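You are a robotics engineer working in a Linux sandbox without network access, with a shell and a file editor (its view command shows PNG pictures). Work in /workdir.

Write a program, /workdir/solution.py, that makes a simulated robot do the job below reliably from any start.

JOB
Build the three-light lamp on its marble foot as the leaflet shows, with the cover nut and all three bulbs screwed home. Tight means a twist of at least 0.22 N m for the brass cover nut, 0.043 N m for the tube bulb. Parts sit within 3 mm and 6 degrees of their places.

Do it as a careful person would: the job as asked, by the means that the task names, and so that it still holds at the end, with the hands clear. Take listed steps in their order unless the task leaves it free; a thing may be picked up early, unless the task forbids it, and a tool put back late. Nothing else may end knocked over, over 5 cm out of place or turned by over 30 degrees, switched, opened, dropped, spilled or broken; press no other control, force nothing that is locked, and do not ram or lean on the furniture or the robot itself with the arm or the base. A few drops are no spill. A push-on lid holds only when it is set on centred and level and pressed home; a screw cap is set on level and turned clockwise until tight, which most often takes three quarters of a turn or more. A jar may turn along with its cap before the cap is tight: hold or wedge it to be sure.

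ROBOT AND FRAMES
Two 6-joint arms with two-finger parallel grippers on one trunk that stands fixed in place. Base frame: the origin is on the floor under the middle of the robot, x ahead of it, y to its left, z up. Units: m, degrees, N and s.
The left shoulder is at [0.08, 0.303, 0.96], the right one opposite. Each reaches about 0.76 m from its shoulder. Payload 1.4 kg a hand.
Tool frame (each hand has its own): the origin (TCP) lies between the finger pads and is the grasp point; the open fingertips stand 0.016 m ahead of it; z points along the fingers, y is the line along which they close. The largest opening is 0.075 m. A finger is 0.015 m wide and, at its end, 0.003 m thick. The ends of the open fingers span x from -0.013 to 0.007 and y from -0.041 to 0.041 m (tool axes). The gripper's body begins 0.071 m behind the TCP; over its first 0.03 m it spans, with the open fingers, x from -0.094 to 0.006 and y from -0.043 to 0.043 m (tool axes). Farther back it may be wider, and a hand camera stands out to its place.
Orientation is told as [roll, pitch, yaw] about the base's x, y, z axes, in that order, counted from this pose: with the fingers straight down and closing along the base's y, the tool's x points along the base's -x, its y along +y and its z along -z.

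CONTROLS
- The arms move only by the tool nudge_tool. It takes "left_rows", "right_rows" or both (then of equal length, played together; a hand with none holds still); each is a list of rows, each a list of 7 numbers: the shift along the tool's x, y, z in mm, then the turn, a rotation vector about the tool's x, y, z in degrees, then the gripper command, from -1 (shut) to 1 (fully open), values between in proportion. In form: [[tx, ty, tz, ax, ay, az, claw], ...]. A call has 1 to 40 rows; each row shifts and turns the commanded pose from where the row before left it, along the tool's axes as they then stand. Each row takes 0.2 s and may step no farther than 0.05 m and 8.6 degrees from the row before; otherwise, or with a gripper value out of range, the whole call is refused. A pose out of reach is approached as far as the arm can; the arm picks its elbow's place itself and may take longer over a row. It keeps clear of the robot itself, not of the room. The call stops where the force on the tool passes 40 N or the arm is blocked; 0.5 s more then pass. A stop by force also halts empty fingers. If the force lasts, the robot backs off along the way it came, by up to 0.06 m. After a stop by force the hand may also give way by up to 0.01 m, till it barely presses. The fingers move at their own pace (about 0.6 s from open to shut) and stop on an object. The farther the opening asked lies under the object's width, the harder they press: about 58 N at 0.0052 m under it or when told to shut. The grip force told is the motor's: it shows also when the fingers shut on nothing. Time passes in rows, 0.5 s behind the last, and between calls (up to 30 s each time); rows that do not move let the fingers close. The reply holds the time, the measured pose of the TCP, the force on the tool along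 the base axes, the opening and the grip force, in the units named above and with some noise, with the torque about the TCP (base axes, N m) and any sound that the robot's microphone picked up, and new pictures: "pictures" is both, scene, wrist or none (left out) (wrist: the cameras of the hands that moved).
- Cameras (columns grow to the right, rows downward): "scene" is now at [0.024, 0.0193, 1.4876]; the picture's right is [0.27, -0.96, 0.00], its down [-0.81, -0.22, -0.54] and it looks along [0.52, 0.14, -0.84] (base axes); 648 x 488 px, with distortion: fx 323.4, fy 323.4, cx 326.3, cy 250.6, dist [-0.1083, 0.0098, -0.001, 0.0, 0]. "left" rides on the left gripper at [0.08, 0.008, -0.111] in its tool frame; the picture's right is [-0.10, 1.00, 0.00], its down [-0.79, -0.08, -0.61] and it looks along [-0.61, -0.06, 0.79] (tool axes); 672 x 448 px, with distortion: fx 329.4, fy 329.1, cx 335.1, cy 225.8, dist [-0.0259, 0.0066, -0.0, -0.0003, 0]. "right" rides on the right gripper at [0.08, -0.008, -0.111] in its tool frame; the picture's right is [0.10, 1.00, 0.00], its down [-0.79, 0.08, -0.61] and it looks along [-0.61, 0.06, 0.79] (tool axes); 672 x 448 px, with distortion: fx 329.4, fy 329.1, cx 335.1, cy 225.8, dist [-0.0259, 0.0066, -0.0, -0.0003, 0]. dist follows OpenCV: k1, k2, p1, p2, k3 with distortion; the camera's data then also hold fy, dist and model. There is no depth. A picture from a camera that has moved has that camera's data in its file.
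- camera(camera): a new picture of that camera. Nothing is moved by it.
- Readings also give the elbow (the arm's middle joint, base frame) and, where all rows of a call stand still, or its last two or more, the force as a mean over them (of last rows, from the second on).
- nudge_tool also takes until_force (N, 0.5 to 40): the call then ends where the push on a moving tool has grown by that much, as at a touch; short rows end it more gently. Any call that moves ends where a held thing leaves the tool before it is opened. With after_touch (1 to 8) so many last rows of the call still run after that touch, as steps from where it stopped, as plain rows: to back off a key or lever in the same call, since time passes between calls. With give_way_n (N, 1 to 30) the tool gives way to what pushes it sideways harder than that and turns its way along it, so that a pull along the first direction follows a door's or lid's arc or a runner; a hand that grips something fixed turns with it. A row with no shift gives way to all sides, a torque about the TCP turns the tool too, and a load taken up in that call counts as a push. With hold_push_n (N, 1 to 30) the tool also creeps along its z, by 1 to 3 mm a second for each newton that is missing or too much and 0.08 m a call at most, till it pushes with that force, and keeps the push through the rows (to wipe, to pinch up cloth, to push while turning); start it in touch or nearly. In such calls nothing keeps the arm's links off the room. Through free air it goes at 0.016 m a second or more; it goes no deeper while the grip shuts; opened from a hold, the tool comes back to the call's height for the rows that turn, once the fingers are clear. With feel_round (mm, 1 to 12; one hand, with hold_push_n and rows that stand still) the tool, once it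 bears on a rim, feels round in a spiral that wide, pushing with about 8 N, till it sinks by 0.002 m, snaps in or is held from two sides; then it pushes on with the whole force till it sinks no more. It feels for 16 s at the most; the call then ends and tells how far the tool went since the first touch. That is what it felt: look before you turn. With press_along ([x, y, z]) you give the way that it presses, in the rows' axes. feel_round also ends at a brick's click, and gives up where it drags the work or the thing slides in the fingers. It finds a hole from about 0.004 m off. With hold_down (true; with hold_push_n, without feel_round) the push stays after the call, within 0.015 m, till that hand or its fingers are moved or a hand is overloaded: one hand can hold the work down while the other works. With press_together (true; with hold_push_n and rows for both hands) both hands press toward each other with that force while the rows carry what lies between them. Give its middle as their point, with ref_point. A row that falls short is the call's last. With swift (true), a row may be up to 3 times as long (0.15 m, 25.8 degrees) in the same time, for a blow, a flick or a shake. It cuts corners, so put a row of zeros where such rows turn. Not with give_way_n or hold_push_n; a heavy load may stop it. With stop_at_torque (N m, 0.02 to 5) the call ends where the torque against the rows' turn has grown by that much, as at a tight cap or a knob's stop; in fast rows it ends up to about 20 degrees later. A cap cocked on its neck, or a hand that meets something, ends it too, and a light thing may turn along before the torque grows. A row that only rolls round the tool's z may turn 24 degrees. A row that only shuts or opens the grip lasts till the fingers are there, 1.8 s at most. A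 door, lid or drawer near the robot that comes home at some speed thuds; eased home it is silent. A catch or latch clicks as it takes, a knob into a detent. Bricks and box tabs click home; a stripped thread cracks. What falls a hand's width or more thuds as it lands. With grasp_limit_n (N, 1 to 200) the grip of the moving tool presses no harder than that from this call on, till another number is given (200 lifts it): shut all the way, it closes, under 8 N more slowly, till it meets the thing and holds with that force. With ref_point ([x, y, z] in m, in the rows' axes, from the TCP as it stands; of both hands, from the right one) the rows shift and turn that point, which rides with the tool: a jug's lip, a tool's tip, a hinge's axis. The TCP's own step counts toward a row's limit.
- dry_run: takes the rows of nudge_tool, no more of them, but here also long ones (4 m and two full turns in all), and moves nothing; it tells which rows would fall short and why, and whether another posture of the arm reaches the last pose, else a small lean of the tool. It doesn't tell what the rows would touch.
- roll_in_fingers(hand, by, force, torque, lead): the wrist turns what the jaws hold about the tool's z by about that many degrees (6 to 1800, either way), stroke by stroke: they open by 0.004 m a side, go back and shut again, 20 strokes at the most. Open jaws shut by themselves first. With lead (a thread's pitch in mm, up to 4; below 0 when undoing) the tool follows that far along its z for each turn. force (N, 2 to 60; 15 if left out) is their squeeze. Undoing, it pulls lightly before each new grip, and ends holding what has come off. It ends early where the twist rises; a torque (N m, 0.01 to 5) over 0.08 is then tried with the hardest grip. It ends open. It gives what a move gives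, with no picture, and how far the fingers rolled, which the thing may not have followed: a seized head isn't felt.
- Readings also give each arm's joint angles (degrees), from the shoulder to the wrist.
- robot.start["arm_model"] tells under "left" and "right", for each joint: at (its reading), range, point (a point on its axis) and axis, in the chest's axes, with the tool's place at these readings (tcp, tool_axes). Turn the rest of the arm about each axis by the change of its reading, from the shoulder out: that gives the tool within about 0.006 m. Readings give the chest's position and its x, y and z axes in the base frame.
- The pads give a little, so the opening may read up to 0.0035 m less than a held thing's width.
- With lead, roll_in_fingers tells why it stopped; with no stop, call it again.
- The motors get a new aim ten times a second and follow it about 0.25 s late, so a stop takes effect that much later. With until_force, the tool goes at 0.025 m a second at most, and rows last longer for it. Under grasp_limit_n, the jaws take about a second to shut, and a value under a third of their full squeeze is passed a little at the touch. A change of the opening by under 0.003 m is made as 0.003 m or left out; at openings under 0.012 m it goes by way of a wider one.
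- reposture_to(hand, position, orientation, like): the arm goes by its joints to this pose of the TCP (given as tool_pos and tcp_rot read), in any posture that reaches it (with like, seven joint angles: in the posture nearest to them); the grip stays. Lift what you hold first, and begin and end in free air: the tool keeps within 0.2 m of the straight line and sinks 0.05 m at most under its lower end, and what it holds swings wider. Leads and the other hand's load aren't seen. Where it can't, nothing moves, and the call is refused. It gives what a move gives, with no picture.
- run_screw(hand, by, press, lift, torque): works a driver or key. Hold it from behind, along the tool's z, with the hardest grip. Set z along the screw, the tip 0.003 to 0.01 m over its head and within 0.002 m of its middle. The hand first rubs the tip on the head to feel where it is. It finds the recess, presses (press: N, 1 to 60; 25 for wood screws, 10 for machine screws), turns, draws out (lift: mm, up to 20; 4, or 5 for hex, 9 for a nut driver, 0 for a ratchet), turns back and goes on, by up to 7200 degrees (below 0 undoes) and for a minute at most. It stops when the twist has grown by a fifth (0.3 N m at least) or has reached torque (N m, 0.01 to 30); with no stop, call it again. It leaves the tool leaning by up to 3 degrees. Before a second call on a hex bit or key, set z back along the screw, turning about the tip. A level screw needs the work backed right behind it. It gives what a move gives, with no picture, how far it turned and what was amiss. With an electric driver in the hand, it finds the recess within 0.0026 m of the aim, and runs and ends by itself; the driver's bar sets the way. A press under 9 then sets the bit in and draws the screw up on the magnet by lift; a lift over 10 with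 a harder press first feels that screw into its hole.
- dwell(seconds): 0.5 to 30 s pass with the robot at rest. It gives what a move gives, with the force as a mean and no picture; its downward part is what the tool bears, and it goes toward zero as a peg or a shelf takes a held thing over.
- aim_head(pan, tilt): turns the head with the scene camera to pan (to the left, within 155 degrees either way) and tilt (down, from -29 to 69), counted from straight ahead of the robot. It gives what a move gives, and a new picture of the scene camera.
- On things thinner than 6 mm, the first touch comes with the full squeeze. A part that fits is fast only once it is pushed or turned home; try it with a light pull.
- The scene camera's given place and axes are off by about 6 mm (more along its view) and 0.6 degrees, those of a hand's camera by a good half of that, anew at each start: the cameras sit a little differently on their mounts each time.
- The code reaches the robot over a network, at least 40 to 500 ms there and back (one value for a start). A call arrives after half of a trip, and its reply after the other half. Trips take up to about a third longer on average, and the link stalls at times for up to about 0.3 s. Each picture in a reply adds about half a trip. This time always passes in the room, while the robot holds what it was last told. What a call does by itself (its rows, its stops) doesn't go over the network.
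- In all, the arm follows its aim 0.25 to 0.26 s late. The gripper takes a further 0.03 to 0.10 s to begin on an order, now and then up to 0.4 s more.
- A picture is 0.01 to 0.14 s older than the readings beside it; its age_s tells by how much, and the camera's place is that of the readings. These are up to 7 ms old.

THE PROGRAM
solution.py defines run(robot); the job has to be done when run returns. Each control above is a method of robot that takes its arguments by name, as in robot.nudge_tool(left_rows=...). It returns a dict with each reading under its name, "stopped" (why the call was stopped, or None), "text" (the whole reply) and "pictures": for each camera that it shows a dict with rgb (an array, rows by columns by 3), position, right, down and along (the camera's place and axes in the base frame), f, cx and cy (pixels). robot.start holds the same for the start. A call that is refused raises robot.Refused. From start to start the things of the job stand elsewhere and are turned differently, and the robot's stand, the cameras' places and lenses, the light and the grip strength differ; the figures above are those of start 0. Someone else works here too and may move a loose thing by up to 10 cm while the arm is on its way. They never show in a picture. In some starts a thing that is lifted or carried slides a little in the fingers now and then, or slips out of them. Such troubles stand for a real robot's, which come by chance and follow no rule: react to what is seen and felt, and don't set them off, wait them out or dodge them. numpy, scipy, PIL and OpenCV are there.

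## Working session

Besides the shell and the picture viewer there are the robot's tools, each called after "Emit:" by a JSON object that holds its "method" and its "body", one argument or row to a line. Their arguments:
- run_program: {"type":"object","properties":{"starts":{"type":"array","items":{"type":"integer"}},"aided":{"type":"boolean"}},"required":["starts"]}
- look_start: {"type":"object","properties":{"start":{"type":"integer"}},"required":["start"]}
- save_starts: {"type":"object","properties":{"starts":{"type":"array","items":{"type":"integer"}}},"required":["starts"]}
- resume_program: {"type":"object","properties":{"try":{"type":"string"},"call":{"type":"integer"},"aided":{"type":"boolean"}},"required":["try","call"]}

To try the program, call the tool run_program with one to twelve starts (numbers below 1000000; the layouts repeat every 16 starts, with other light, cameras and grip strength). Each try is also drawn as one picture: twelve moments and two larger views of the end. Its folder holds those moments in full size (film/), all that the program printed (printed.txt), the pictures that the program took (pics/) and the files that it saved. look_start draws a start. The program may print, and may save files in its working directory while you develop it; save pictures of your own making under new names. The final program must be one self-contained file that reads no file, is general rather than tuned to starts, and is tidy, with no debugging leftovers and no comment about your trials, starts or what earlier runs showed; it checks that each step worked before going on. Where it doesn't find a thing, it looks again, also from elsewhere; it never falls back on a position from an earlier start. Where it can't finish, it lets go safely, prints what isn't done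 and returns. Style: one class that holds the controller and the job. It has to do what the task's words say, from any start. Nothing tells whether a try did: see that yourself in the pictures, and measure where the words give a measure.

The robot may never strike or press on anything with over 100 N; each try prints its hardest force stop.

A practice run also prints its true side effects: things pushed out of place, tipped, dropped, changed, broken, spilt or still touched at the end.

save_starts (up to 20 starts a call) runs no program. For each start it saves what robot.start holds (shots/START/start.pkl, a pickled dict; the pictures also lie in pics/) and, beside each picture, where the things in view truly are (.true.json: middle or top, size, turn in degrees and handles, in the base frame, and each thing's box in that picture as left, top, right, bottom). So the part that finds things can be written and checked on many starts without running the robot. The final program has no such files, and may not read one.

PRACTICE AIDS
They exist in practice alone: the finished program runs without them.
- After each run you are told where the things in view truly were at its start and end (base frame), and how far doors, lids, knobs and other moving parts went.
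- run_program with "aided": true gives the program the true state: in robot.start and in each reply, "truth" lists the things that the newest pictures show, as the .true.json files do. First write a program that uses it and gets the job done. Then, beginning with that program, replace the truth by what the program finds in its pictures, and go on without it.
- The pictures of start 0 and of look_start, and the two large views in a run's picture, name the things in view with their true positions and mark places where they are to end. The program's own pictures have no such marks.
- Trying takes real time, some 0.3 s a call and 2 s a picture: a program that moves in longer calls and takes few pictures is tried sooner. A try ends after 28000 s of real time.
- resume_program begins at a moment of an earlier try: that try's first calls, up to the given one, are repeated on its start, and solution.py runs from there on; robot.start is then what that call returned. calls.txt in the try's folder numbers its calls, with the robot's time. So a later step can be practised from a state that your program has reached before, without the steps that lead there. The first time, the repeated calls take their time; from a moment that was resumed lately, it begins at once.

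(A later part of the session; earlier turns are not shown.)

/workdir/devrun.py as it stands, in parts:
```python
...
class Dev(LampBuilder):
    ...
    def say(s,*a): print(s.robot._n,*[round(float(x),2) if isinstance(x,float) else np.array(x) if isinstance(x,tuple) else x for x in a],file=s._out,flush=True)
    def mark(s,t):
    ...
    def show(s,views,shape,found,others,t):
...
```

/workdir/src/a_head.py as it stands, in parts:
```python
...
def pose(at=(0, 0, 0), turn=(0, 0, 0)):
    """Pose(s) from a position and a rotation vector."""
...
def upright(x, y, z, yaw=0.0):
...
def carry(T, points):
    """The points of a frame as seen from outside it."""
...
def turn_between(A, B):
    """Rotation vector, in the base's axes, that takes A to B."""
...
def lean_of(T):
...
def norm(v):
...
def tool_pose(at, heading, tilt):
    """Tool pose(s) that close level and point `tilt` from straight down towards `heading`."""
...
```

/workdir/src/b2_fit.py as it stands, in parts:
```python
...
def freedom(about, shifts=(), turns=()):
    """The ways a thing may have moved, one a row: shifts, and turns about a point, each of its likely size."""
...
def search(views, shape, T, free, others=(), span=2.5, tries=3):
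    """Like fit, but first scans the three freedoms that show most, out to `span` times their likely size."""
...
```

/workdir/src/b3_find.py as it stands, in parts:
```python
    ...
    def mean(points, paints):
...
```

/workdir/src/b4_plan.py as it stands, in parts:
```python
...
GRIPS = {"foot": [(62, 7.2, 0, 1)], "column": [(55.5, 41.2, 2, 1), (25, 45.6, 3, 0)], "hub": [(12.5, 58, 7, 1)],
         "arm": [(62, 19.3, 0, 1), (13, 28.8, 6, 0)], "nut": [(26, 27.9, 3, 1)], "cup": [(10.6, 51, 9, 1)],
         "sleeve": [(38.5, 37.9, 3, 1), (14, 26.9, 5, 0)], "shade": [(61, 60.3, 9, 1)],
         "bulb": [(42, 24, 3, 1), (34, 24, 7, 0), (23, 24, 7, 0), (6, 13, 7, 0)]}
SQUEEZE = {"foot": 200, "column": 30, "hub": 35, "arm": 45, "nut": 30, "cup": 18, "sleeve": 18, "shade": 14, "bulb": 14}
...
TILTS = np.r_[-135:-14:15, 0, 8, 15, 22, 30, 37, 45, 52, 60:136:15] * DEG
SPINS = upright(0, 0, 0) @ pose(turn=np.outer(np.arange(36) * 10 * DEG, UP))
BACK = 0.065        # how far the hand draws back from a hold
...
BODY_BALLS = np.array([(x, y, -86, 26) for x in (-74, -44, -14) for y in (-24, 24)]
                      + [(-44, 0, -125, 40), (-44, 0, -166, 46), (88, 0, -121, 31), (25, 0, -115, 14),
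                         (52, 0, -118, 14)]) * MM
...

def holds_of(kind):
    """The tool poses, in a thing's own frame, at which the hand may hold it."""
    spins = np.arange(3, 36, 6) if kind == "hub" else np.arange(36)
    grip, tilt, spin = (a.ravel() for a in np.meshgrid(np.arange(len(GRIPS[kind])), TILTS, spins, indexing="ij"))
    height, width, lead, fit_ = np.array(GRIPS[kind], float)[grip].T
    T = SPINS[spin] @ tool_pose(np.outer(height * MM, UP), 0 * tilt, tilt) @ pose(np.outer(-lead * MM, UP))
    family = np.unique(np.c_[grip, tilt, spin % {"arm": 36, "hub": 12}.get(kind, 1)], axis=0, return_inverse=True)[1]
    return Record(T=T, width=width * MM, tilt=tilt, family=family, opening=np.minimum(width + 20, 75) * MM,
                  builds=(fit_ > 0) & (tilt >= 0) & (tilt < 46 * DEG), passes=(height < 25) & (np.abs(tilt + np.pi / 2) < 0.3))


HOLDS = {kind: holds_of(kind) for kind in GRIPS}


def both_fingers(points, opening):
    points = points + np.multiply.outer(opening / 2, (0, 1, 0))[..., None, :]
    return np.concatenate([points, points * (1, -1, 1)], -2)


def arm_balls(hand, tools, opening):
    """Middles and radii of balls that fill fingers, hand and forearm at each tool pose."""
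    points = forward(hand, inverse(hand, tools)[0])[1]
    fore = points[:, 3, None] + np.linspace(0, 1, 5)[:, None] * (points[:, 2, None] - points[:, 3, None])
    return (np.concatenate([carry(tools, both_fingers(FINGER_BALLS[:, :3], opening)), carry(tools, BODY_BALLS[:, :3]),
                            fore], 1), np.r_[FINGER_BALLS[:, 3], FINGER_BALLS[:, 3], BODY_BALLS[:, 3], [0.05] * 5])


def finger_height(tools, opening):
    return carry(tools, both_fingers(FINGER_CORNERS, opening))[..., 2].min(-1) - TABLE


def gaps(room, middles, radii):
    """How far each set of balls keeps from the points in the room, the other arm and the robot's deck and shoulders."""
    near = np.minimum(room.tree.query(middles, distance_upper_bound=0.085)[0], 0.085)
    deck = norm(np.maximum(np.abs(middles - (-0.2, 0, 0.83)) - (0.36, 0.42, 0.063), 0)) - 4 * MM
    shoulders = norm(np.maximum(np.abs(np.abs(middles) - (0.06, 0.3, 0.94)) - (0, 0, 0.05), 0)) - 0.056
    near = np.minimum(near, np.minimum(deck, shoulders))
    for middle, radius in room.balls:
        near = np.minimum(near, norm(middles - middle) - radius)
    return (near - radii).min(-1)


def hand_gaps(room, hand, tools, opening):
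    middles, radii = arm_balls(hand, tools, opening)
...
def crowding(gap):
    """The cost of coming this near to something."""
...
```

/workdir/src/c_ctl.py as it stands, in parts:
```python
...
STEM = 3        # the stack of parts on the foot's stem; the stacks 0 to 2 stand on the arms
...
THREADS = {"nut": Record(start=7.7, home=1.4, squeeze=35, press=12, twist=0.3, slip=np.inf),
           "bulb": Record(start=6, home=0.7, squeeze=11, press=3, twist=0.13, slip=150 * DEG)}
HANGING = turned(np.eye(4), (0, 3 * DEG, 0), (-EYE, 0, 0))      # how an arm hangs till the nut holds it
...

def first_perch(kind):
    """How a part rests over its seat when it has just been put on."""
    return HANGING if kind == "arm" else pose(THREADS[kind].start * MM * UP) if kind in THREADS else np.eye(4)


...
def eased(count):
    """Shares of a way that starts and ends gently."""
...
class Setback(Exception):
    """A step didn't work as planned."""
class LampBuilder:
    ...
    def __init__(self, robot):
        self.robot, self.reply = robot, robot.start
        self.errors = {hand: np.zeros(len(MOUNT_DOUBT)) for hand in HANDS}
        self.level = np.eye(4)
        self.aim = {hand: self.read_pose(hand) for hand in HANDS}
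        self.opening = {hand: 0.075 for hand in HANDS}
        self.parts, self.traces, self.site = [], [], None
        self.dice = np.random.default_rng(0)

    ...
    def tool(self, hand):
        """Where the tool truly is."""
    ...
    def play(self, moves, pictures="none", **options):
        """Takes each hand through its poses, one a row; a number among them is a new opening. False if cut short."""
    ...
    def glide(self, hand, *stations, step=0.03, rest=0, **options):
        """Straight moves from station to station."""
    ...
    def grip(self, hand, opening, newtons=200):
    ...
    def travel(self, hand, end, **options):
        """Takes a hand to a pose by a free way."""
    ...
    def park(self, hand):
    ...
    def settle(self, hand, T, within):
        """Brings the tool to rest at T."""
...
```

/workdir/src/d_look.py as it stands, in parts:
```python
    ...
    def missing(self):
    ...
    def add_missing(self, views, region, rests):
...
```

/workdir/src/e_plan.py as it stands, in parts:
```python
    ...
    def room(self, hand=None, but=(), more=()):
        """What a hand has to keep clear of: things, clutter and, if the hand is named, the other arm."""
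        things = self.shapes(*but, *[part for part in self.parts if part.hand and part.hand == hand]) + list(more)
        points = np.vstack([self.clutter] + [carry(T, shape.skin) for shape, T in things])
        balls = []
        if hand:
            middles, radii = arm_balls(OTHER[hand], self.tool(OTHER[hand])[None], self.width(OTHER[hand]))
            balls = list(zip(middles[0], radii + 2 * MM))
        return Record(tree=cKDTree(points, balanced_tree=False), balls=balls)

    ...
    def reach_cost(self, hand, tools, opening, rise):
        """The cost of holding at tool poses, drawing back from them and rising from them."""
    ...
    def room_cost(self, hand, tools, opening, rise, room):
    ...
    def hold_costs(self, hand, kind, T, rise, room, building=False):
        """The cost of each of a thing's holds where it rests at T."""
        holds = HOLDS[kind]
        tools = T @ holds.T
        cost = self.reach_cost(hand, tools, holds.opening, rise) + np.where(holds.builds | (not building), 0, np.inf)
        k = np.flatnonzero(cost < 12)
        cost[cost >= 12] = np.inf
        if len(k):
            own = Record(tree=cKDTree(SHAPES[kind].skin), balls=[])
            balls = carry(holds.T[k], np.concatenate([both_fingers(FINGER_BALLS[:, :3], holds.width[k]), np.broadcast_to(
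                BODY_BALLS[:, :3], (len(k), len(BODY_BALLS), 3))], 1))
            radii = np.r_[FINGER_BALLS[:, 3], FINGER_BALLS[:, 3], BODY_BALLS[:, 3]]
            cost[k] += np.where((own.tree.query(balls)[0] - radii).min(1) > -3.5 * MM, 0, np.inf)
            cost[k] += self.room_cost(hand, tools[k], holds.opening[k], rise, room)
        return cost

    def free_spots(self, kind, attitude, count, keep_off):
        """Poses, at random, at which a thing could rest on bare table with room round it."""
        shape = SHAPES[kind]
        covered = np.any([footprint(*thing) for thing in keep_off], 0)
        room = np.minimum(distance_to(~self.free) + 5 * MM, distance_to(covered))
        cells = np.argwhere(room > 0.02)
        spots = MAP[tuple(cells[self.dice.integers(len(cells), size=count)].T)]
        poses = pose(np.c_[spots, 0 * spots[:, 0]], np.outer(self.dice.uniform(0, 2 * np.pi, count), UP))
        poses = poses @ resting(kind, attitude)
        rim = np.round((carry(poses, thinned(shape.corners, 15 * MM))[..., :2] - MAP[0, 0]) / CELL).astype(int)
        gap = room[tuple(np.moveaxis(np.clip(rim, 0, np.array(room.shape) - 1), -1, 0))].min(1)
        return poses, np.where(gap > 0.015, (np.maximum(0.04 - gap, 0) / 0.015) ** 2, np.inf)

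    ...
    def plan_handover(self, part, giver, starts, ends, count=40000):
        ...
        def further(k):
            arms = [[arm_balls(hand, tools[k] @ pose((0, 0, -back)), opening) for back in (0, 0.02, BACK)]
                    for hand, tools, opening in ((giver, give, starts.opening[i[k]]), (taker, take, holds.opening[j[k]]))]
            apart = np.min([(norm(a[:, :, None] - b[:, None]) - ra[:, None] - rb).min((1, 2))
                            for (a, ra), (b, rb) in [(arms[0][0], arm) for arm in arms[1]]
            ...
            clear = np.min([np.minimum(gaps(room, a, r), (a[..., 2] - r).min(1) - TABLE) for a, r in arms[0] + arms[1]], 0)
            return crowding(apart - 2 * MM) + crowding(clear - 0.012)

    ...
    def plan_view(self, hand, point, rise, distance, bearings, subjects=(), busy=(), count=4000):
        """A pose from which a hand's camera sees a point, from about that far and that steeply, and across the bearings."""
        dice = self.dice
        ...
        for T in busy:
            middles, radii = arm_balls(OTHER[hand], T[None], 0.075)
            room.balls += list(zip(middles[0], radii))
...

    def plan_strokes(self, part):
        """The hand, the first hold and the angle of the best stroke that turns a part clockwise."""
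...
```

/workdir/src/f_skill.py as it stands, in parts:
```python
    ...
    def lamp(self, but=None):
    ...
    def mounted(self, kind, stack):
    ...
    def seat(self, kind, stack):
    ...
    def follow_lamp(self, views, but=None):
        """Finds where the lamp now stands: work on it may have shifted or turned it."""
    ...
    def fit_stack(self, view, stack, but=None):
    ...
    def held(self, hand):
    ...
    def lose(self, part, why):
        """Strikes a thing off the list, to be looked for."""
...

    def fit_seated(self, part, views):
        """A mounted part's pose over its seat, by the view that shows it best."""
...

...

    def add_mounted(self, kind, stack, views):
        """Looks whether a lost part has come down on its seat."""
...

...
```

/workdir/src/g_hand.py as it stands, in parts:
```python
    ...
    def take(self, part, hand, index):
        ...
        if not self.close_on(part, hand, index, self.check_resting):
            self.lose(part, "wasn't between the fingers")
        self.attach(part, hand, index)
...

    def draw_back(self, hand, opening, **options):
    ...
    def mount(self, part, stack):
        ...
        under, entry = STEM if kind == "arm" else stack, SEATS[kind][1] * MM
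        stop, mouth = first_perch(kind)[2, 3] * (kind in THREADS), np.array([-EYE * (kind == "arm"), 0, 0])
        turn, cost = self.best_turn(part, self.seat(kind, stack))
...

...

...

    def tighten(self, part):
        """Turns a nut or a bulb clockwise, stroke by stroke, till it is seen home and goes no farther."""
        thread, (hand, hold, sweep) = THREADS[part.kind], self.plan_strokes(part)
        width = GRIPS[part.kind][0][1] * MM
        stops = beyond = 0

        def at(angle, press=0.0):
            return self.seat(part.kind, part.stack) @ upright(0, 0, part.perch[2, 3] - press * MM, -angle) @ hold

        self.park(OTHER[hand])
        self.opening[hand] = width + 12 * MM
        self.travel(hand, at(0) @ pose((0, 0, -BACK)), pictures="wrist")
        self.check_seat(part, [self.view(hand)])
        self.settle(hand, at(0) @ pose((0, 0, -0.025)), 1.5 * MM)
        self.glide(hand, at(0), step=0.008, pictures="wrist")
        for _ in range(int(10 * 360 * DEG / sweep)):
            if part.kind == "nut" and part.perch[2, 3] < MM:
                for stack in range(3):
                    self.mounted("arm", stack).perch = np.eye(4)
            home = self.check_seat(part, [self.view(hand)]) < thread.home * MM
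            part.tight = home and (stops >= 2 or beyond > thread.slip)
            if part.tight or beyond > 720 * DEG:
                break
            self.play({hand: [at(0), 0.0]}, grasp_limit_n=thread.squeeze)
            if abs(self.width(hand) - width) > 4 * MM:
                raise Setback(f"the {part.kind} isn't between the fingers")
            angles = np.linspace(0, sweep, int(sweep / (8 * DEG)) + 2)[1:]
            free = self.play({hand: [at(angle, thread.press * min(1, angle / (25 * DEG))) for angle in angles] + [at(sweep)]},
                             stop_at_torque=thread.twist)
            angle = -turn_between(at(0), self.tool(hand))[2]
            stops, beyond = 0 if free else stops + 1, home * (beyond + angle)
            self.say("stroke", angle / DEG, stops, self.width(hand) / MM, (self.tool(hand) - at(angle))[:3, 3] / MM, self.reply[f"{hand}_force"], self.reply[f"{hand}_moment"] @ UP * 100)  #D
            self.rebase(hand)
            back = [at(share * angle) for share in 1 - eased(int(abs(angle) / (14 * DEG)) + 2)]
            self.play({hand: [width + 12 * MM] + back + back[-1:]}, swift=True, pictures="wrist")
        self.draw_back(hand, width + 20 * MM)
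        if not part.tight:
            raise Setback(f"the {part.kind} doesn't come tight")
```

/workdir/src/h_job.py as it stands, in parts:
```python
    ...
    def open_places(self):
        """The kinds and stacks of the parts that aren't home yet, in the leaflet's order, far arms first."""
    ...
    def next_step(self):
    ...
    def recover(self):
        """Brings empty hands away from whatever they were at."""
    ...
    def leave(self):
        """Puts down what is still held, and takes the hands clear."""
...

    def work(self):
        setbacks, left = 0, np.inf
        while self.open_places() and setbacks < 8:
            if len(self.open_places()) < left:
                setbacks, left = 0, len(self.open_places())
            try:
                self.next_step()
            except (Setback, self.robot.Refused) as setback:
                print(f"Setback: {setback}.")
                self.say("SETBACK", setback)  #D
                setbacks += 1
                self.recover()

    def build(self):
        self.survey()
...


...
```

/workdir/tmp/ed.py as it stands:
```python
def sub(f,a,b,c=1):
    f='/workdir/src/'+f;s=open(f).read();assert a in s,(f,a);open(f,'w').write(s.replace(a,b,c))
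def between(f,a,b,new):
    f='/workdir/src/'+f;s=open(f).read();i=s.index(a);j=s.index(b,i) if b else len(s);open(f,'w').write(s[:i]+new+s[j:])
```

```bash
cd /workdir && python - <<'E'
import sys;sys.path.insert(0,'tmp')
from ed import *
sub('b4_plan.py','def finger_height(','''def padded(middles, radii):
    """An arm's balls with the room that the robot keeps between its arms."""
    return middles, radii + np.where(radii > 0.025, 14 * MM, MM)


def finger_height(''')
sub('e_plan.py','''            middles, radii = arm_balls(OTHER[hand], self.tool(OTHER[hand])[None], self.width(OTHER[hand]))
            balls = list(zip(middles[0], radii + 2 * MM))''','''            middles, radii = padded(*arm_balls(OTHER[hand], self.tool(OTHER[hand])[None], self.width(OTHER[hand])))
            balls = list(zip(middles[0], radii))''')
sub('e_plan.py','middles, radii = arm_balls(OTHER[hand], T[None], 0.075)','middles, radii = padded(*arm_balls(OTHER[hand], T[None], 0.075))')
sub('e_plan.py','arms = [[arm_balls(hand, tools[k] @ pose((0, 0, -back)), opening) for back','arms = [[padded(*arm_balls(hand, tools[k] @ pose((0, 0, -back)), opening)) for back')
sub('e_plan.py','return crowding(apart - 2 * MM) + crowding(clear - 0.012)','return crowding(apart) + crowding(clear - 0.005)')
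between('g_hand.py','    def tighten',None,'''    def tighten(self, part):
        """Turns a nut or a bulb clockwise, stroke by stroke, till it is seen home and goes no farther."""
        thread, (hand, hold, sweep) = THREADS[part.kind], self.plan_strokes(part)
        width = GRIPS[part.kind][0][1] * MM
        opening, lowest, stops, idle, beyond = width + 18 * MM, np.inf, 0, 0, 0

        def at(angle, press=0.0):
            return self.seat(part.kind, part.stack) @ upright(0, 0, part.perch[2, 3] - press * MM, -angle) @ hold

        self.park(OTHER[hand])
        self.opening[hand] = opening
        self.travel(hand, at(0) @ pose((0, 0, -BACK)), pictures="wrist")
        self.check_seat(part, [self.view(hand)])
        self.settle(hand, at(0) @ pose((0, 0, -0.025)), 1.5 * MM)
        self.glide(hand, at(0), step=0.008, pictures="wrist")
        while True:
            height = self.check_seat(part, [self.view(hand)])
            home = height < thread.home * MM
            if height < lowest - 0.7 * MM:
                lowest, idle = height, 0
            part.tight = home and (stops >= 2 or beyond > thread.slip)
            if part.tight or stops > 3 or idle > 720 * DEG:
                break
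            self.play({hand: [at(0), 0.0]}, grasp_limit_n=thread.squeeze)
            if abs(self.width(hand) - width) > 4 * MM:
                raise Setback(f"the {part.kind} isn't between the fingers")
            angles = np.linspace(0, sweep, int(sweep / (8 * DEG)) + 2)[1:]
            free = self.play({hand: [at(angle, thread.press * min(1, angle / (25 * DEG))) for angle in angles] + [at(sweep)]},
                             stop_at_torque=thread.twist)
            angle = -turn_between(at(0), self.tool(hand))[2]
            stops, idle, beyond = 0 if free else stops + 1, idle + max(angle, 20 * DEG), home * (beyond + angle)
            self.say("stroke", angle / DEG, stops, self.width(hand) / MM, (self.tool(hand) - at(angle))[:3, 3] / MM, self.reply[f"{hand}_force"], self.reply[f"{hand}_moment"] @ UP * 100)  #D
            self.grip(hand, opening)
            self.say("opened", (self.tool(hand) - at(angle))[:3, 3] / MM)  #D
            back = [at(share * angle) for share in 1 - eased(int(abs(angle) / (14 * DEG)) + 2)]
            self.play({hand: back + back[-1:]}, swift=True, pictures="wrist")
            self.say("back", (self.tool(hand) - at(0))[:3, 3] / MM)  #D
        self.draw_back(hand, opening)
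        if not part.tight:
            raise Setback(f"the {part.kind} doesn't come tight")
''')
between('f_skill.py','    def fit_seated','    def add_mounted','''    def fit_seated(self, part, views, lean=0.0):
        """A mounted part's pose over its seat, by the view that shows it best."""
        tries = []
        for view in views:
            below = self.fit_stack(view, STEM if part.kind == "arm" else part.stack, but=part).T
            others = [(SHAPES[other.kind], below @ other.T) for other in self.lamp(part)]
            free = freedom(carry(below @ part.T, mouth_of(part.kind)), np.diag([1.5, 1.5, 2.5 + 15 * lean]) * MM,
                           np.diag([lean, lean, 2 * DEG * (part.kind in SYMMETRY)]))
            found = search([view], SHAPES[part.kind], below @ part.T, free, others)
            self.show([view], SHAPES[part.kind], found, others, "seated")  #D
            found.T = inv(below @ self.seat(part.kind, part.stack)) @ found.T
            self.say("seated", found.T[:3, 3] / MM, lean_of(found.T) / DEG, found.share, round(found.length))  #D
            tries.append(found)
        return max(tries, key=lambda found: found.share * min(found.length, 300) ** 0.5)

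    def check_seat(self, part, views):
        """Makes sure that a part sits where it was put. Returns how far a screwed part has still to go."""
        self.follow_lamp(views, but=part)
        found = self.fit_seated(part, views)
        if found.share < 0.45:
            found = max(found, self.fit_seated(part, views, 10 * DEG), key=lambda found: found.share)
        if found.share < 0.35:
            self.lose(part, "isn't on its seat")
        height = found.T[2, 3]
        if height - first_perch(part.kind)[2, 3] > 3 * MM or lean_of(found.T) > 8 * DEG:
            part.T, part.stack = self.seat(part.kind, part.stack) @ found.T, None
            raise Setback(f"the {part.kind} isn't down on its seat")
        if part.kind in THREADS:
            part.perch = pose(height * UP)
        if part.kind == "nut" and height < MM:
            for stack in range(3):
                self.mounted("arm", stack).perch = np.eye(4)
        return height

''')
sub('c_ctl.py','def first_perch(','''def mouth_of(kind):
    """The point of a part that goes onto its seat first."""
    return np.array([-EYE * (kind == "arm"), 0, 0])


def first_perch(''')
sub('g_hand.py','np.array([-EYE * (kind == "arm"), 0, 0])','mouth_of(kind)')
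between('f_skill.py','    def add_mounted',None,'''    def add_mounted(self, kind, stack):
        """Looks whether a lost part has come down on its seat."""
        part = Record(kind=kind, hand=None, stack=stack, cleared=True, tight=kind not in THREADS, perch=first_perch(kind))
        part.T = self.seat(kind, stack) @ part.perch
        if views := self.look_at(carry(part.T, SHAPES[kind].middle), 25 * DEG, 0.2, 2):
            self.follow_lamp(views)
            part.T = self.seat(kind, stack) @ part.perch
            if any((found := self.fit_seated(part, views, lean)).share > 0.55 and found.length > 100 for lean in (0, 10 * DEG)):
                self.parts.append(part)
                self.check_seat(part, views)

    def look_at(self, point, rise, distance, looks):
        """Views of a point from several sides, by the hands that are empty."""
        views, bearings = [], []
        for _ in range(looks):
            plans = {hand: self.plan_view(hand, point, rise, distance, bearings) for hand in HANDS if not self.held(hand)}
            hand = min(plans, key=lambda hand: plans[hand].cost + 4 * (point[1] * SIDE[hand] < 0))
            if np.isfinite(plans[hand].cost):
                self.opening[hand] = 0.075
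                bearings.append(plans[hand].bearing)
                with suppress(Setback):
                    self.travel(hand, plans[hand].T, pictures="wrist")
                    views.append(self.view(hand))
        return views

    def seek(self):
        """Looks for what is missing: where it was last, on its seat, then all over the table."""
        near = [np.r_[trace[:2], TABLE] for trace in self.traces]
        spots = [np.array([x, y, TABLE]) for y in np.arange(-0.4, 0.8, 0.16) for x in (0.28, 0.46)]
        views, self.traces = [], []
        for points, looks in ((near, 3), (spots, 1)):
            views += [view for point in points for view in self.look_at(point, 45 * DEG, 0.27, looks)]
            if views:
                self.add_missing(views, self.region & np.any([norm(MAP - point[:2]) < 0.2 for point in points], 0), all_rests)
            if points is near and self.mounted("foot", STEM):
                kind, stack = self.open_places()[0]
                if kind in self.missing() and not self.mounted(kind, stack):
                    self.add_mounted(kind, stack)
            if not self.missing().keys() - {"block"}:
                return
        raise Setback(f"can't find {', '.join(self.missing())}")
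''')
E
cat > solution.py <<'E'
import sys
sys.path.insert(0,'/workdir')
from devrun import *
def run(robot):
    b=Dev(robot,('024_start1',467))
    try:
        b.work();b.leave();b.mark('end')
    except Exception:
        b.say(traceback.format_exc())
E
sed -i 's/while self.open_places() and setbacks < 8:/while self.open_places() and setbacks < LIMIT:/' src/h_job.py; sed -i 's/^SHAKE =/LIMIT = 8       # setbacks in a row after which the job is given up\nSHAKE =/' src/c_ctl.py; echo "LIMIT=3" >> devrun.py; ls runs/024_start1/ck_467.pkl
```

```text
runs/024_start1/ck_467.pkl
```

Emit:
{"method": "resume_program", "body": {
  "try": "024_start1",
  "call": 467
}}

```text
start 1: the program ran to its end; ended at 1646 s after 177 calls; force stops 0; side effects: none; picture: runs/026_start1/film.png
truly, at the start (base frame, m): marble lamp foot middle [0.383, 0.036, 0.799], turned -89.0 degrees; turned red column middle [0.468, -0.108, 0.769], turned -114.0 degrees; brass arm hub middle [0.38, -0.143, 0.751], turned 23.0 degrees; black lamp arm middle [0.27, -0.296, 0.78], turned -90.0 degrees; brass drip cup middle [0.281, 0.19, 0.745], turned -69.0 degrees; cream candle sleeve middle [0.262, 0.09, 0.765], turned -103.0 degrees; indigo candle shade middle [0.25, 0.501, 0.775], turned 17.0 degrees; black lamp arm middle [0.269, -0.203, 0.78], turned 179.0 degrees; brass drip cup middle [0.367, 0.188, 0.745], turned 44.0 degrees; cream candle sleeve middle [0.236, 0.276, 0.765], turned -125.0 degrees; indigo candle shade middle [0.392, 0.45, 0.775], turned -98.0 degrees; black lamp arm middle [0.396, -0.342, 0.78], turned -84.0 degrees; brass drip cup middle [0.47, 0.154, 0.745], turned -84.0 degrees; cream candle sleeve middle [0.315, 0.292, 0.765], turned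 -63.0 degrees; indigo candle shade middle [0.422, 0.303, 0.775], turned -86.0 degrees; brass cover nut middle [0.249, -0.001, 0.761], turned -11.0 degrees
truly, at the end (base frame, m): marble lamp foot middle [0.382, 0.036, 0.799], turned -89.0 degrees; turned red column middle [0.382, 0.036, 0.793], turned -113.0 degrees; brass arm hub middle [0.383, 0.036, 0.833], turned -30.0 degrees; black lamp arm middle [0.351, -0.015, 0.87], turned -123.0 degrees; brass drip cup middle [0.477, 0.033, 0.861], turned -41.0 degrees; cream candle sleeve middle [0.338, 0.119, 0.884], turned -28.0 degrees; indigo candle shade middle [0.25, 0.502, 0.775], turned 17.0 degrees; black lamp arm middle [0.354, 0.089, 0.87], turned 117.0 degrees; brass drip cup middle [0.332, -0.044, 0.861], turned 52.0 degrees; cream candle sleeve middle [0.477, 0.033, 0.884], turned -71.0 degrees; indigo candle shade middle [0.392, 0.45, 0.775], turned -98.0 degrees; black lamp arm middle [0.442, 0.034, 0.87], turned -2.0 degrees; brass drip cup middle [0.338, 0.119, 0.861], turned -96.0 degrees; cream candle sleeve middle [0.332, -0.044, 0.884], turned -117.0 degrees; indigo candle shade middle [0.422, 0.302, 0.775], turned -86.0 degrees; brass cover nut middle [0.382, 0.036, 0.866], turned 65.0 degrees
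Setback: the bulb wasn't between the fingers.
Setback: the shade wasn't between the fingers.
Setback: the shade wasn't between the fingers.
Setback: the shade wasn't between the fingers.
```

```bash
cd /workdir && grep -v "  fit\|settle\|sight\|hold moved\|view \|rests" runs/026_start1/dev.txt | cut -c1-130
```

```text
467 ===== bulb 1 clock 1194.5 real 0 cpu 0
467 strokes left 7.19 22.0 13
469 lamp [0.1 0.3 0.2] -0.14 0.52 1
469 seated [-0.3  0.2  6.4] 0.0 0.82 202
471 lamp [ 1.5  1.1 -0.3] -0.42 0.47 1
471 seated [-0.2  0.3  6.2] 0.0 0.62 291
473 stroke 130.01 0 23.0 [-2.8 -3.9 -4.2] [-1.3, -1.1, 1.0] -2.0
474 opened [-2.4 -2.3 -4.1]
475 back [2.4 2.9 1.6]
475 lamp [-1.  -0.7  0.7] 0.96 0.57 1
475 seated [-0.2  0.2  5.1] 0.0 0.75 290
477 stroke 130.32 0 23.0 [ 0.7 -2.4 -0.4] [-3.1, -1.6, 0.5] 3.0
478 opened [ 1.4 -0.9 -0.5]
479 back [0.6 3.7 1.3]
479 lamp [-0.3 -1.   0.1] -2.47 0.57 1
479 seated [-0.1  0.2  4. ] 0.0 0.71 279
481 stroke 129.8 0 22.7 [-1.5 -3.1  1.3] [-0.4, -1.7, 0.3] 1.0
482 opened [0.6 0.3 0.9]
483 back [-0.1  3.4  1.5]
483 lamp [-0.1  1.1  0.9] 1.14 0.56 1
483 seated [ 0.  -0.   2.9] 0.0 0.65 278
485 stroke 129.96 0 23.1 [ 0.1 -1.  -0.2] [-1.0, -1.3, 0.0] -2.0
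486 opened [ 0.9  0.6 -0.3]
487 back [-0.8  2.3  1.1]
487 lamp [-0.1 -0.2  0.7] -0.03 0.59 1
487 seated [0.1 0.2 2.1] 0.0 0.7 270
489 stroke 129.57 0 22.8 [-0.2  0.2  0. ] [-1.0, -0.1, -0.3] 4.0
490 opened [-0.1  0.9  0.1]
491 back [-0.7  2.   0.6]
491 lamp [-0.2 -0.3  0.8] 0.02 0.58 1
491 seated [ 0.2 -0.   1. ] 0.0 0.68 271
493   !! ['stopped in row 11 (left hand): the torque grew by the amount asked; the commanded pose is now the measured one']
493 stroke 74.75 1 22.7 [1.6 1.8 1.3] [0.2, -0.2, 0.4] -7.0
494 opened [1.3 1.3 1.3]
495 back [-0.6  1.2  0.2]
495 lamp [0.4 0.2 0.1] -1.28 0.65 1
495 seated [0.4 0.1 0.6] 0.0 0.65 267
497   !! ['stopped in row 3 (left hand): the torque grew by the amount asked; the commanded pose is now the measured one']
497 stroke 4.63 2 23.0 [-0.5  0.3 -0.1] [-0.6, -0.9, 0.2] -3.0
498 opened [-0.4  0.3 -0.1]
499 back [-0.4  0.5  0.9]
499 lamp [0.3 0.6 0.3] -0.14 0.64 1
499 seated [0.3 0.4 0.8] 0.0 0.7 271
501   !! ['stopped in row 3 (left hand): the torque grew by the amount asked; the commanded pose is now the measured one']
501 stroke 9.85 3 22.7 [-0.1  0.5  0.6] [-0.3, -0.1, -0.5] -9.0
502 opened [0.  0.4 0.7]
503 back [-0.5  0.9  0.4]
503 lamp [-0.3 -0.4  0.3] -0.0 0.66 1
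503 seated [0.4 0.3 0.7] 0.0 0.69 273
505   !! ['stopped in row 3 (left hand): the torque grew by the amount asked; the commanded pose is now the measured one']
505 stroke 7.58 4 22.8 [1.7 1.1 0.4] [-1.5, 0.2, 0.2] -6.0
506 opened [1.8 0.7 0.5]
507 back [-0.9  1.3  0.5]
507 lamp [-0.1 -0.1  0.3] -0.15 0.66 1
507 seated [0.3 0.3 0.7] 0.0 0.68 272
509 ===== bulb 2 clock 1300.4 real 303 cpu 4
509 leg bulb table right 10.21
516 gripped bulb right 52.0 [ 0.1 -0.1 -1. ] -1.5 15.8
520 set down [-0.6 -0.2  1.8] [ 0.1  0.2 -0. ] [-0.6, 0.2, 2.1]
522 ===== bulb 2 clock 1332.5 real 339 cpu 6
522 leg bulb air right 6.73
528 gripped bulb right 105.0 [-0.6 -0.3 -0.5] 4.5 8.9
528 SETBACK the bulb wasn't between the fingers
534 ===== bulb 2 clock 1357.5 real 364 cpu 9
537 found [('bulb', 0.79, 90)] {}
537 ===== bulb 2 clock 1377.2 real 386 cpu 13
537 leg bulb air right 6.46
544 gripped bulb right -90.0 [ 1.1  1.3 -1.3] -1.6 14.2
551 gripped bulb left 30.0 [ 0.5 -0.3  0.6] -1.0 15.0
555 ===== bulb 2 clock 1428.5 real 450 cpu 15
555 leg bulb direct left 0.07
555 ===== mount bulb 2 clock 1428.5 real 450 cpu 16
560 lamp [ 1.7 -0.1 -0.4] 0.93 0.67 1
560 miss [-0.3 -3.1 21.2]
563 entered [-0.   0.8 -6.4] [0.3, 0.2, -0.7]
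564 lowered [0.2 0.7 5.2] [-0.3, -0.5, 1.6]
567 lamp [-0.  -0.2 -0.3] -0.08 0.68 1
567 seated [ 0.5 -1.   6.6] 0.0 0.63 217
567 seated [2.  0.2 5.9] 0.0 0.87 183
567 ===== bulb 2 clock 1451.2 real 493 cpu 17
567 strokes right 7.62 22.0 11
569 lamp [-3.1  1.8  0.9] -0.91 0.67 1
569 seated [0.9 0.4 6.4] 0.0 0.84 194
571 lamp [ 0.7  0.4 -0.9] 0.95 0.58 1
571 seated [0.8 0.3 6. ] 0.0 0.77 280
573 stroke 110.16 0 23.1 [ 3.9 -2.2  0.3] [-0.2, -0.4, -0.1] 1.0
574 opened [ 2.6 -0.6  0.3]
575 back [-3.4  1.5  0.1]
575 lamp [ 1.2 -1.5 -0.2] -0.28 0.68 1
575 seated [0.9 0.1 5.2] 0.0 0.77 282
577 stroke 110.1 0 23.0 [ 1.1 -0.5 -0.1] [0.1, -1.5, -0.3] 5.0
578 opened [-0.   1.6  0.8]
579 back [-2.9 -0.7 -0.6]
579 lamp [-0.3 -0.2  0.1] -0.49 0.68 1
579 seated [0.7 0.1 4.3] 0.0 0.75 274
581 stroke 109.8 0 22.7 [-0.7 -0.  -2.4] [-1.2, -0.6, 0.3] 0.0
582 opened [-0.8 -0.3 -1. ]
583 back [-2.4  0.2  0.4]
583 lamp [-0.6  0.3  0.6] -0.02 0.72 1
583 seated [0.8 0.1 3.6] 0.0 0.78 267
585 stroke 109.84 0 23.0 [ 0.2 -0.2 -0.3] [-0.2, -1.5, -0.3] 2.0
586 opened [ 0.  -0.1 -0.2]
587 back [-1.6  0.8  1.1]
587 lamp [ 0.2 -0.2  0.4] -0.09 0.71 1
587 seated [0.7 0.1 2.7] 0.0 0.79 268
589 stroke 110.28 0 23.1 [ 1.5 -0.3  1. ] [0.0, 0.0, -0.8] 1.0
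590 opened [ 0.6 -0.9  1.1]
591 back [-2.5  1.5  0.2]
591 lamp [ 0.2 -0.2  0.1] -0.06 0.73 1
591 seated [0.7 0.1 1.9] 0.0 0.8 270
593 stroke 109.77 0 22.5 [ 1.6 -0.3 -0.2] [0.9, -0.9, -0.1] 1.0
594 opened [ 1.2  0.2 -0.4]
595 back [-2.6  2.2  0.1]
595 lamp [-0.1 -0.2  0.3] -0.16 0.74 1
595 seated [ 0.6 -0.1  0.9] 0.0 0.79 271
597   !! ['stopped in row 8 (right hand): the torque grew by the amount asked; the commanded pose is now the measured one']
597 stroke 57.88 1 23.0 [ 1.   2.5 -0.9] [0.5, -0.2, 0.0] -3.0
598 opened [ 1.   2.6 -0.9]
599 back [-1.2  0.2  0.1]
599 lamp [-0.2 -0.1  0.3] -0.13 0.73 1
599 seated [0.7 0.2 0.6] 0.0 0.81 268
601   !! ['stopped in row 2 (right hand): the torque grew by the amount asked; the commanded pose is now the measured one']
601 stroke 2.84 2 23.0 [-1.6  2.  -1.2] [-0.7, -0.8, -0.4] 8.0
602 opened [-0.6  1.2 -1. ]
603 back [0.2 0.4 1.2]
603 lamp [-0.2  0.2  0.4] 0.04 0.73 1
603 seated [0.6 0.1 0.6] 0.0 0.81 267
605 ===== shade 0 clock 1547.0 real 776 cpu 20
605 leg shade direct left 0.92
612 gripped shade left 37.0 [ 0.1 -0.4 -0.2] 4.9 12.4
612 SETBACK the shade wasn't between the fingers
618 ===== shade 0 clock 1572.8 real 799 cpu 21
621 found [('shade', 0.7, 0)] {}
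621 ===== shade 0 clock 1586.6 real 815 cpu 25
621 leg shade direct left 0.92
628 gripped shade left 37.0 [ 0.4 -0.2 -1.6] 3.5 16.2
628 SETBACK the shade wasn't between the fingers
631 ===== shade 0 clock 1608.4 real 834 cpu 26
634 found [('shade', 0.65, 0)] {}
634 ===== shade 0 clock 1622.9 real 850 cpu 30
634 leg shade direct left 0.92
640 gripped shade left 37.0 [-1.2 -0.2 -1.7] 4.2 10.8
640 SETBACK the shade wasn't between the fingers
644 ===== end clock 1645.4 real 870 cpu 31
```

```bash
cd /workdir && python - <<'E'
import sys;sys.path.insert(0,'tmp')
from ed import *
between('b4_plan.py','def holds_of(','HOLDS =','''def both_fingers(points, opening):
    points = points + np.multiply.outer(opening / 2, (0, 1, 0))[..., None, :]
    return np.concatenate([points, points * (1, -1, 1)], -2)


def widest_between(shape, tool):
    """The opening at which the fingers, or a slightly larger pair, would first meet a thing."""
    x, y, z = carry(inv(tool), shape.spots).T / MM
    between = (z < 16.5) & (x < 8.5) & (x > np.interp(z, (-76, -53, -32, -10, 0, 15), (-94, -80, -45, -26, -17, -4)) - 2)
    return 2 * MM * (np.abs(y) - np.interp(z, (-53, -15), (3, 0)))[between].max(initial=0)


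def holds_of(kind):
    """The tool poses, in a thing's own frame, at which the hand may hold it."""
    spins = np.arange(3, 36, 6) if kind == "hub" else np.arange(36)
    grip, tilt, spin = (a.ravel() for a in np.meshgrid(np.arange(len(GRIPS[kind])), TILTS, spins, indexing="ij"))
    height, width, lead, firm = np.array(GRIPS[kind], float)[grip].T
    T = SPINS[spin] @ tool_pose(np.outer(height * MM, UP), 0 * tilt, tilt) @ pose(np.outer(-lead * MM, UP))
    _, first, family = np.unique(np.c_[grip, tilt, spin % {"arm": 36, "hub": 12}.get(kind, 1)], axis=0,
                                 return_index=True, return_inverse=True)
    skin = cKDTree(SHAPES[kind].skin)
    clear = np.array([widest_between(SHAPES[kind], T[k]) < (width[k] + 3.5) * MM
                      and (skin.query(carry(T[k], BODY_BALLS[:, :3]))[0] > BODY_BALLS[:, 3]).all() for k in first])[family]
    return Record(T=T, width=width * MM, tilt=tilt, family=family, clear=clear, opening=np.minimum(width + 20, 75) * MM,
                  builds=(firm > 0) & (tilt >= 0) & (tilt < 46 * DEG),
                  passes=clear & (height < 25) & (np.abs(tilt + np.pi / 2) < 0.3))


''')
between('b4_plan.py','HOLDS = {kind','def arm_balls','''HOLDS = {kind: holds_of(kind) for kind in GRIPS}


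''')
sub('b4_plan.py','"shade": [(61, 60.3, 9, 1)]','"shade": [(62, 63.5, 9, 1)]')
between('e_plan.py','        cost = self.reach_cost(hand, tools, holds.opening, rise) + np.where','    def free_spots','''        cost = self.reach_cost(hand, tools, holds.opening, rise)
        cost[(cost > 12) | ~holds.clear | (building & ~holds.builds)] = np.inf
        if len(k := np.flatnonzero(np.isfinite(cost))):
            cost[k] += self.room_cost(hand, tools[k], holds.opening[k], rise, room)
        return cost + self.setbacks * self.dice.random(holds.family.max() + 1)[holds.family]

''')
sub('c_ctl.py','        self.dice = np.random','        self.setbacks = 0\n        self.dice = np.random')
between('h_job.py','    def work(','    def build','''    def work(self):
        left = np.inf
        while self.open_places() and self.setbacks < LIMIT:
            try:
                self.next_step()
            except (Setback, self.robot.Refused) as setback:
                print(f"Setback: {setback}.")
                self.say("SETBACK", setback)  #D
                self.setbacks += 1
                self.recover()
            if len(self.open_places()) < left:
                self.setbacks, left = 0, len(self.open_places())

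''')
sub('g_hand.py','''            self.lose(part, "wasn't between the fingers")''','''            raise Setback(f"the {part.kind} wasn't between the fingers")''')
sub('c_ctl.py','Record(start=6, home=0.7, squeeze=11, press=3, twist=0.13, slip=150 * DEG)','Record(start=6, home=1.7, squeeze=11, press=3, twist=0.13, slip=400 * DEG)')
E
python - <<'E'
import sys,time;sys.path.insert(0,'/workdir')
t=time.time()
from dv import *
print(time.time()-t)
for kind,H in HOLDS.items():
    n=6 if kind=='hub' else 36
    c=H.clear.reshape(len(GRIPS[kind]),len(TILTS),n).mean(-1)
    for g in range(len(c)): print(kind,GRIPS[kind][g],[f"{round(t/DEG)}{'' if v==1 else '~%d'%(v*10)}" for t,v in zip(TILTS,c[g]) if v])
E
```

```text
0.902949333190918
foot (62, 7.2, 0, 1) ['-60', '-45', '-30', '-15', '0', '8', '15', '22', '30', '37', '45', '52', '60', '75', '90', '105']
column (55.5, 41.2, 2, 1) ['-105', '-90', '-75', '-60', '-45', '-30', '-15', '0', '8', '15', '22', '30', '37', '45', '52', '60', '75', '90', '105', '120', '135']
column (25, 45.6, 3, 0) ['-135', '-120', '-105', '-90', '-75', '-60', '-45', '-30', '-15', '0', '8', '15', '22', '30', '37', '45', '52', '60', '75', '90', '105', '120', '135']
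hub (12.5, 58, 7, 1) ['-135', '-120', '-105', '-90', '-75', '-60', '-45', '-30', '-15', '0', '8', '15', '22', '30', '37', '45', '52', '60', '75', '90', '105', '120', '135']
arm (62, 19.3, 0, 1) ['-105~0', '-90~5', '-75~6', '-60', '-45', '-30', '-15', '0', '8', '15', '22', '30', '37', '45', '52', '60', '75', '90', '105', '120~7', '135~6']
arm (13, 28.8, 6, 0) ['-135~4', '-120~3', '-105~2', '-90~2', '-75~2', '-60~2', '-45~2', '-30~2', '-15~3', '0~4', '8~4', '15~5', '22~5', '30~5', '37~4', '45~3', '52~3', '60~3', '75~3', '90~2', '105~1', '120~1', '135~2']
nut (26, 27.9, 3, 1) ['-60', '-45', '-30', '-15', '0', '8', '15', '22', '30', '37', '45', '52', '60', '75', '90', '105', '120']
cup (10.6, 51, 9, 1) ['-135', '-120', '-105', '-90', '-75', '-60', '-45', '-30', '-15', '0', '8', '15', '22', '30', '37', '45', '52', '60', '75', '90', '105', '120', '135']
sleeve (38.5, 37.9, 3, 1) ['-135', '-120', '-105', '-90', '-75', '-60', '-45', '-30', '-15', '0', '8', '15', '22', '30', '37', '45', '52', '60', '75', '90', '105', '120', '135']
sleeve (14, 26.9, 5, 0) ['-135', '-120', '-105', '-90', '-75', '-60', '-45', '105', '120', '135']
shade (62, 63.5, 9, 1) ['-75', '-60', '-45', '-30', '-15', '0', '8', '15', '22', '30', '37', '45', '52', '60', '75', '90', '105', '120']
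bulb (42, 24, 3, 1) ['-135', '-120', '-105', '-90', '-75', '-60', '-45', '-30', '-15', '0', '8', '15', '22', '30', '37', '45', '52', '60', '75', '90', '105', '120', '135']
bulb (34, 24, 7, 0) ['-135', '-120', '-105', '-90', '-75', '-60', '-45', '-30', '-15', '0', '8', '15', '22', '30', '37', '45', '52', '60', '75', '90', '105', '120', '135']
bulb (23, 24, 7, 0) ['-135', '-120', '-105', '-90', '-75', '-60', '-45', '-30', '-15', '0', '8', '15', '22', '30', '37', '45', '52', '60', '75', '90', '105', '120', '135']
bulb (6, 13, 7, 0) []
```

```bash
cd /workdir && python - <<'E'
import sys,time;sys.path.insert(0,'/workdir')
from dv import *
for h in (6,5.5,5,4.5,4):
    print(h,[(t,round(widest_between(SHAPES['bulb'],tool_pose(h*MM*UP,0.,t*DEG)@pose(-7*MM*UP))/MM,1)) for t in (-120,-105,-90,-75,-60,75,90,105,120,135)])
E
```

```text
6 [(-120, np.float64(19.2)), (-105, np.float64(18.7)), (-90, np.float64(17.9)), (-75, np.float64(18.7)), (-60, np.float64(19.2)), (75, np.float64(24.1)), (90, np.float64(22.7)), (105, np.float64(20.3)), (120, np.float64(19.2)), (135, np.float64(19.2))]
5.5 [(-120, np.float64(19.2)), (-105, np.float64(18.0)), (-90, np.float64(17.9)), (-75, np.float64(18.0)), (-60, np.float64(19.2)), (75, np.float64(24.1)), (90, np.float64(22.7)), (105, np.float64(20.3)), (120, np.float64(18.7)), (135, np.float64(19.2))]
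5 [(-120, np.float64(19.2)), (-105, np.float64(17.9)), (-90, np.float64(13.0)), (-75, np.float64(17.9)), (-60, np.float64(19.2)), (75, np.float64(24.1)), (90, np.float64(21.5)), (105, np.float64(19.2)), (120, np.float64(18.7)), (135, np.float64(18.7))]
4.5 [(-120, np.float64(18.0)), (-105, np.float64(17.0)), (-90, np.float64(13.0)), (-75, np.float64(17.0)), (-60, np.float64(18.0)), (75, np.float64(23.9)), (90, np.float64(21.5)), (105, np.float64(19.2)), (120, np.float64(18.0)), (135, np.float64(18.0))]
4 [(-120, np.float64(18.0)), (-105, np.float64(14.9)), (-90, np.float64(13.0)), (-75, np.float64(14.9)), (-60, np.float64(18.0)), (75, np.float64(23.9)), (90, np.float64(21.5)), (105, np.float64(18.7)), (120, np.float64(17.9)), (135, np.float64(18.0))]
```

```bash
cd /workdir && sed -i 's/between = (z < 16.5) \& (x < 8.5)/between = (z < 16) \& (x < 8)/; s/(23, 24, 7, 0), (6, 13, 7, 0)/(23, 24, 7, 0), (4.5, 13, 7, 0)/' src/b4_plan.py && python - <<'E'
import sys,time;sys.path.insert(0,'/workdir')
from dv import *
H=HOLDS['bulb'];c=H.clear.reshape(4,len(TILTS),36).mean(-1);print(TILTS[c[3]>0]/DEG)
E
cat > solution.py <<'E'
import sys
sys.path.insert(0,'/workdir')
from devrun import *
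def run(robot):
    b=Dev(robot,('026_start1',605))
    try:
        b.work();b.leave();b.mark('end')
    except Exception:
        b.say(traceback.format_exc())
E
```

```text
[-105.  -90.  -75.]
```

Emit:
{"method": "resume_program", "body": {
  "try": "026_start1",
  "call": 605
}}

```text
start 1: the program ran to its end; ended at 1583 s after 13 calls; force stops 0; side effects: cl shade0 is still touched; picture: runs/027_start1/film.png
truly, at the start (base frame, m): marble lamp foot middle [0.383, 0.036, 0.799], turned -89.0 degrees; turned red column middle [0.468, -0.108, 0.769], turned -114.0 degrees; brass arm hub middle [0.38, -0.143, 0.751], turned 23.0 degrees; black lamp arm middle [0.27, -0.296, 0.78], turned -90.0 degrees; brass drip cup middle [0.281, 0.19, 0.745], turned -69.0 degrees; cream candle sleeve middle [0.262, 0.09, 0.765], turned -103.0 degrees; indigo candle shade middle [0.25, 0.501, 0.775], turned 17.0 degrees; black lamp arm middle [0.269, -0.203, 0.78], turned 179.0 degrees; brass drip cup middle [0.367, 0.188, 0.745], turned 44.0 degrees; cream candle sleeve middle [0.236, 0.276, 0.765], turned -125.0 degrees; indigo candle shade middle [0.392, 0.45, 0.775], turned -98.0 degrees; black lamp arm middle [0.396, -0.342, 0.78], turned -84.0 degrees; brass drip cup middle [0.47, 0.154, 0.745], turned -84.0 degrees; cream candle sleeve middle [0.315, 0.292, 0.765], turned -63.0 degrees; indigo candle shade middle [0.422, 0.303, 0.775], turned -86.0 degrees; brass cover nut middle [0.249, -0.001, 0.761], turned -11.0 degrees
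truly, at the end (base frame, m): marble lamp foot middle [0.382, 0.036, 0.799], turned -89.0 degrees; turned red column middle [0.382, 0.036, 0.793], turned -113.0 degrees; brass arm hub middle [0.383, 0.036, 0.833], turned -30.0 degrees; black lamp arm middle [0.351, -0.015, 0.87], turned -123.0 degrees; brass drip cup middle [0.477, 0.033, 0.861], turned -41.0 degrees; cream candle sleeve middle [0.338, 0.119, 0.884], turned -28.0 degrees; indigo candle shade middle [0.481, 0.033, 0.998], turned 15.0 degrees; black lamp arm middle [0.354, 0.089, 0.87], turned 117.0 degrees; brass drip cup middle [0.332, -0.044, 0.861], turned 52.0 degrees; cream candle sleeve middle [0.477, 0.033, 0.884], turned -71.0 degrees; indigo candle shade middle [0.392, 0.45, 0.775], turned -98.0 degrees; black lamp arm middle [0.442, 0.034, 0.87], turned -2.0 degrees; brass drip cup middle [0.338, 0.119, 0.861], turned -96.0 degrees; cream candle sleeve middle [0.332, -0.044, 0.884], turned -117.0 degrees; indigo candle shade middle [0.422, 0.303, 0.775], turned -86.0 degrees; brass cover nut middle [0.382, 0.036, 0.866], turned 65.0 degrees
```

```bash
cd /workdir && grep -v "  fit\|settle\|view " runs/027_start1/dev.txt | cut -c1-130 | head -120
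```

```text
605 ===== shade 0 clock 1547.0 real 0 cpu 1
605 leg shade direct left 0.92
607 rests shade [-0.2 -0.3  2.6]
610 rests shade [-0.6  0.6  0.1]
612 gripped shade left 37.0 [-1.2  0.7 -0.4] -0.6 13.4
613 hold moved shade [ 2.8  1.1 -0.7] [-0.6  2.3  0.4]
613 ===== mount shade 0 clock 1567.2 real 17 cpu 2
618 lamp [-0.7  0.3  1.2] 0.11 0.68 2
618 Traceback (most recent call last):
  File "solution.py", line 7, in run
    b.work();b.leave();b.mark('end')
    ~~~~~~^^
  File "all", line 1959, in work
  File "all", line 1931, in next_step
  File "all", line 1915, in bring
  File "all", line 1798, in mount
  File "all", line 1578, in sight
  File "all", line 1561, in fit_near
  File "/workdir/devrun.py", line 29, in show
    s._k+=1;cv2.imwrite(f'fits/{s.robot._n:04d}_{s._k:04d}.jpg',crop(v,shape,found.T,others,f'{s.robot._n}{v.hand[0]} {t} {found.s
                                                                ~~~~^^^^^^^^^^^^^^^^^^^^^^^^^^^^^^^^^^^^^^^^^^^^^^^^^^^^^^^^^^^^^^
  File "/workdir/devrun.py", line 10, in crop
    lo,hi=np.clip(px.min(0),0,v.rgb.shape[1::-1]),np.clip(px.max(0),0,v.rgb.shape[1::-1]);c=(lo+hi)/2;w=max((hi-lo).max()*1.25,30)
                  ~~~~~~^^^
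    return umr_minimum(a, axis, None, out, keepdims, initial, where)
ValueError: zero-size array to reduction operation minimum which has no identity
```

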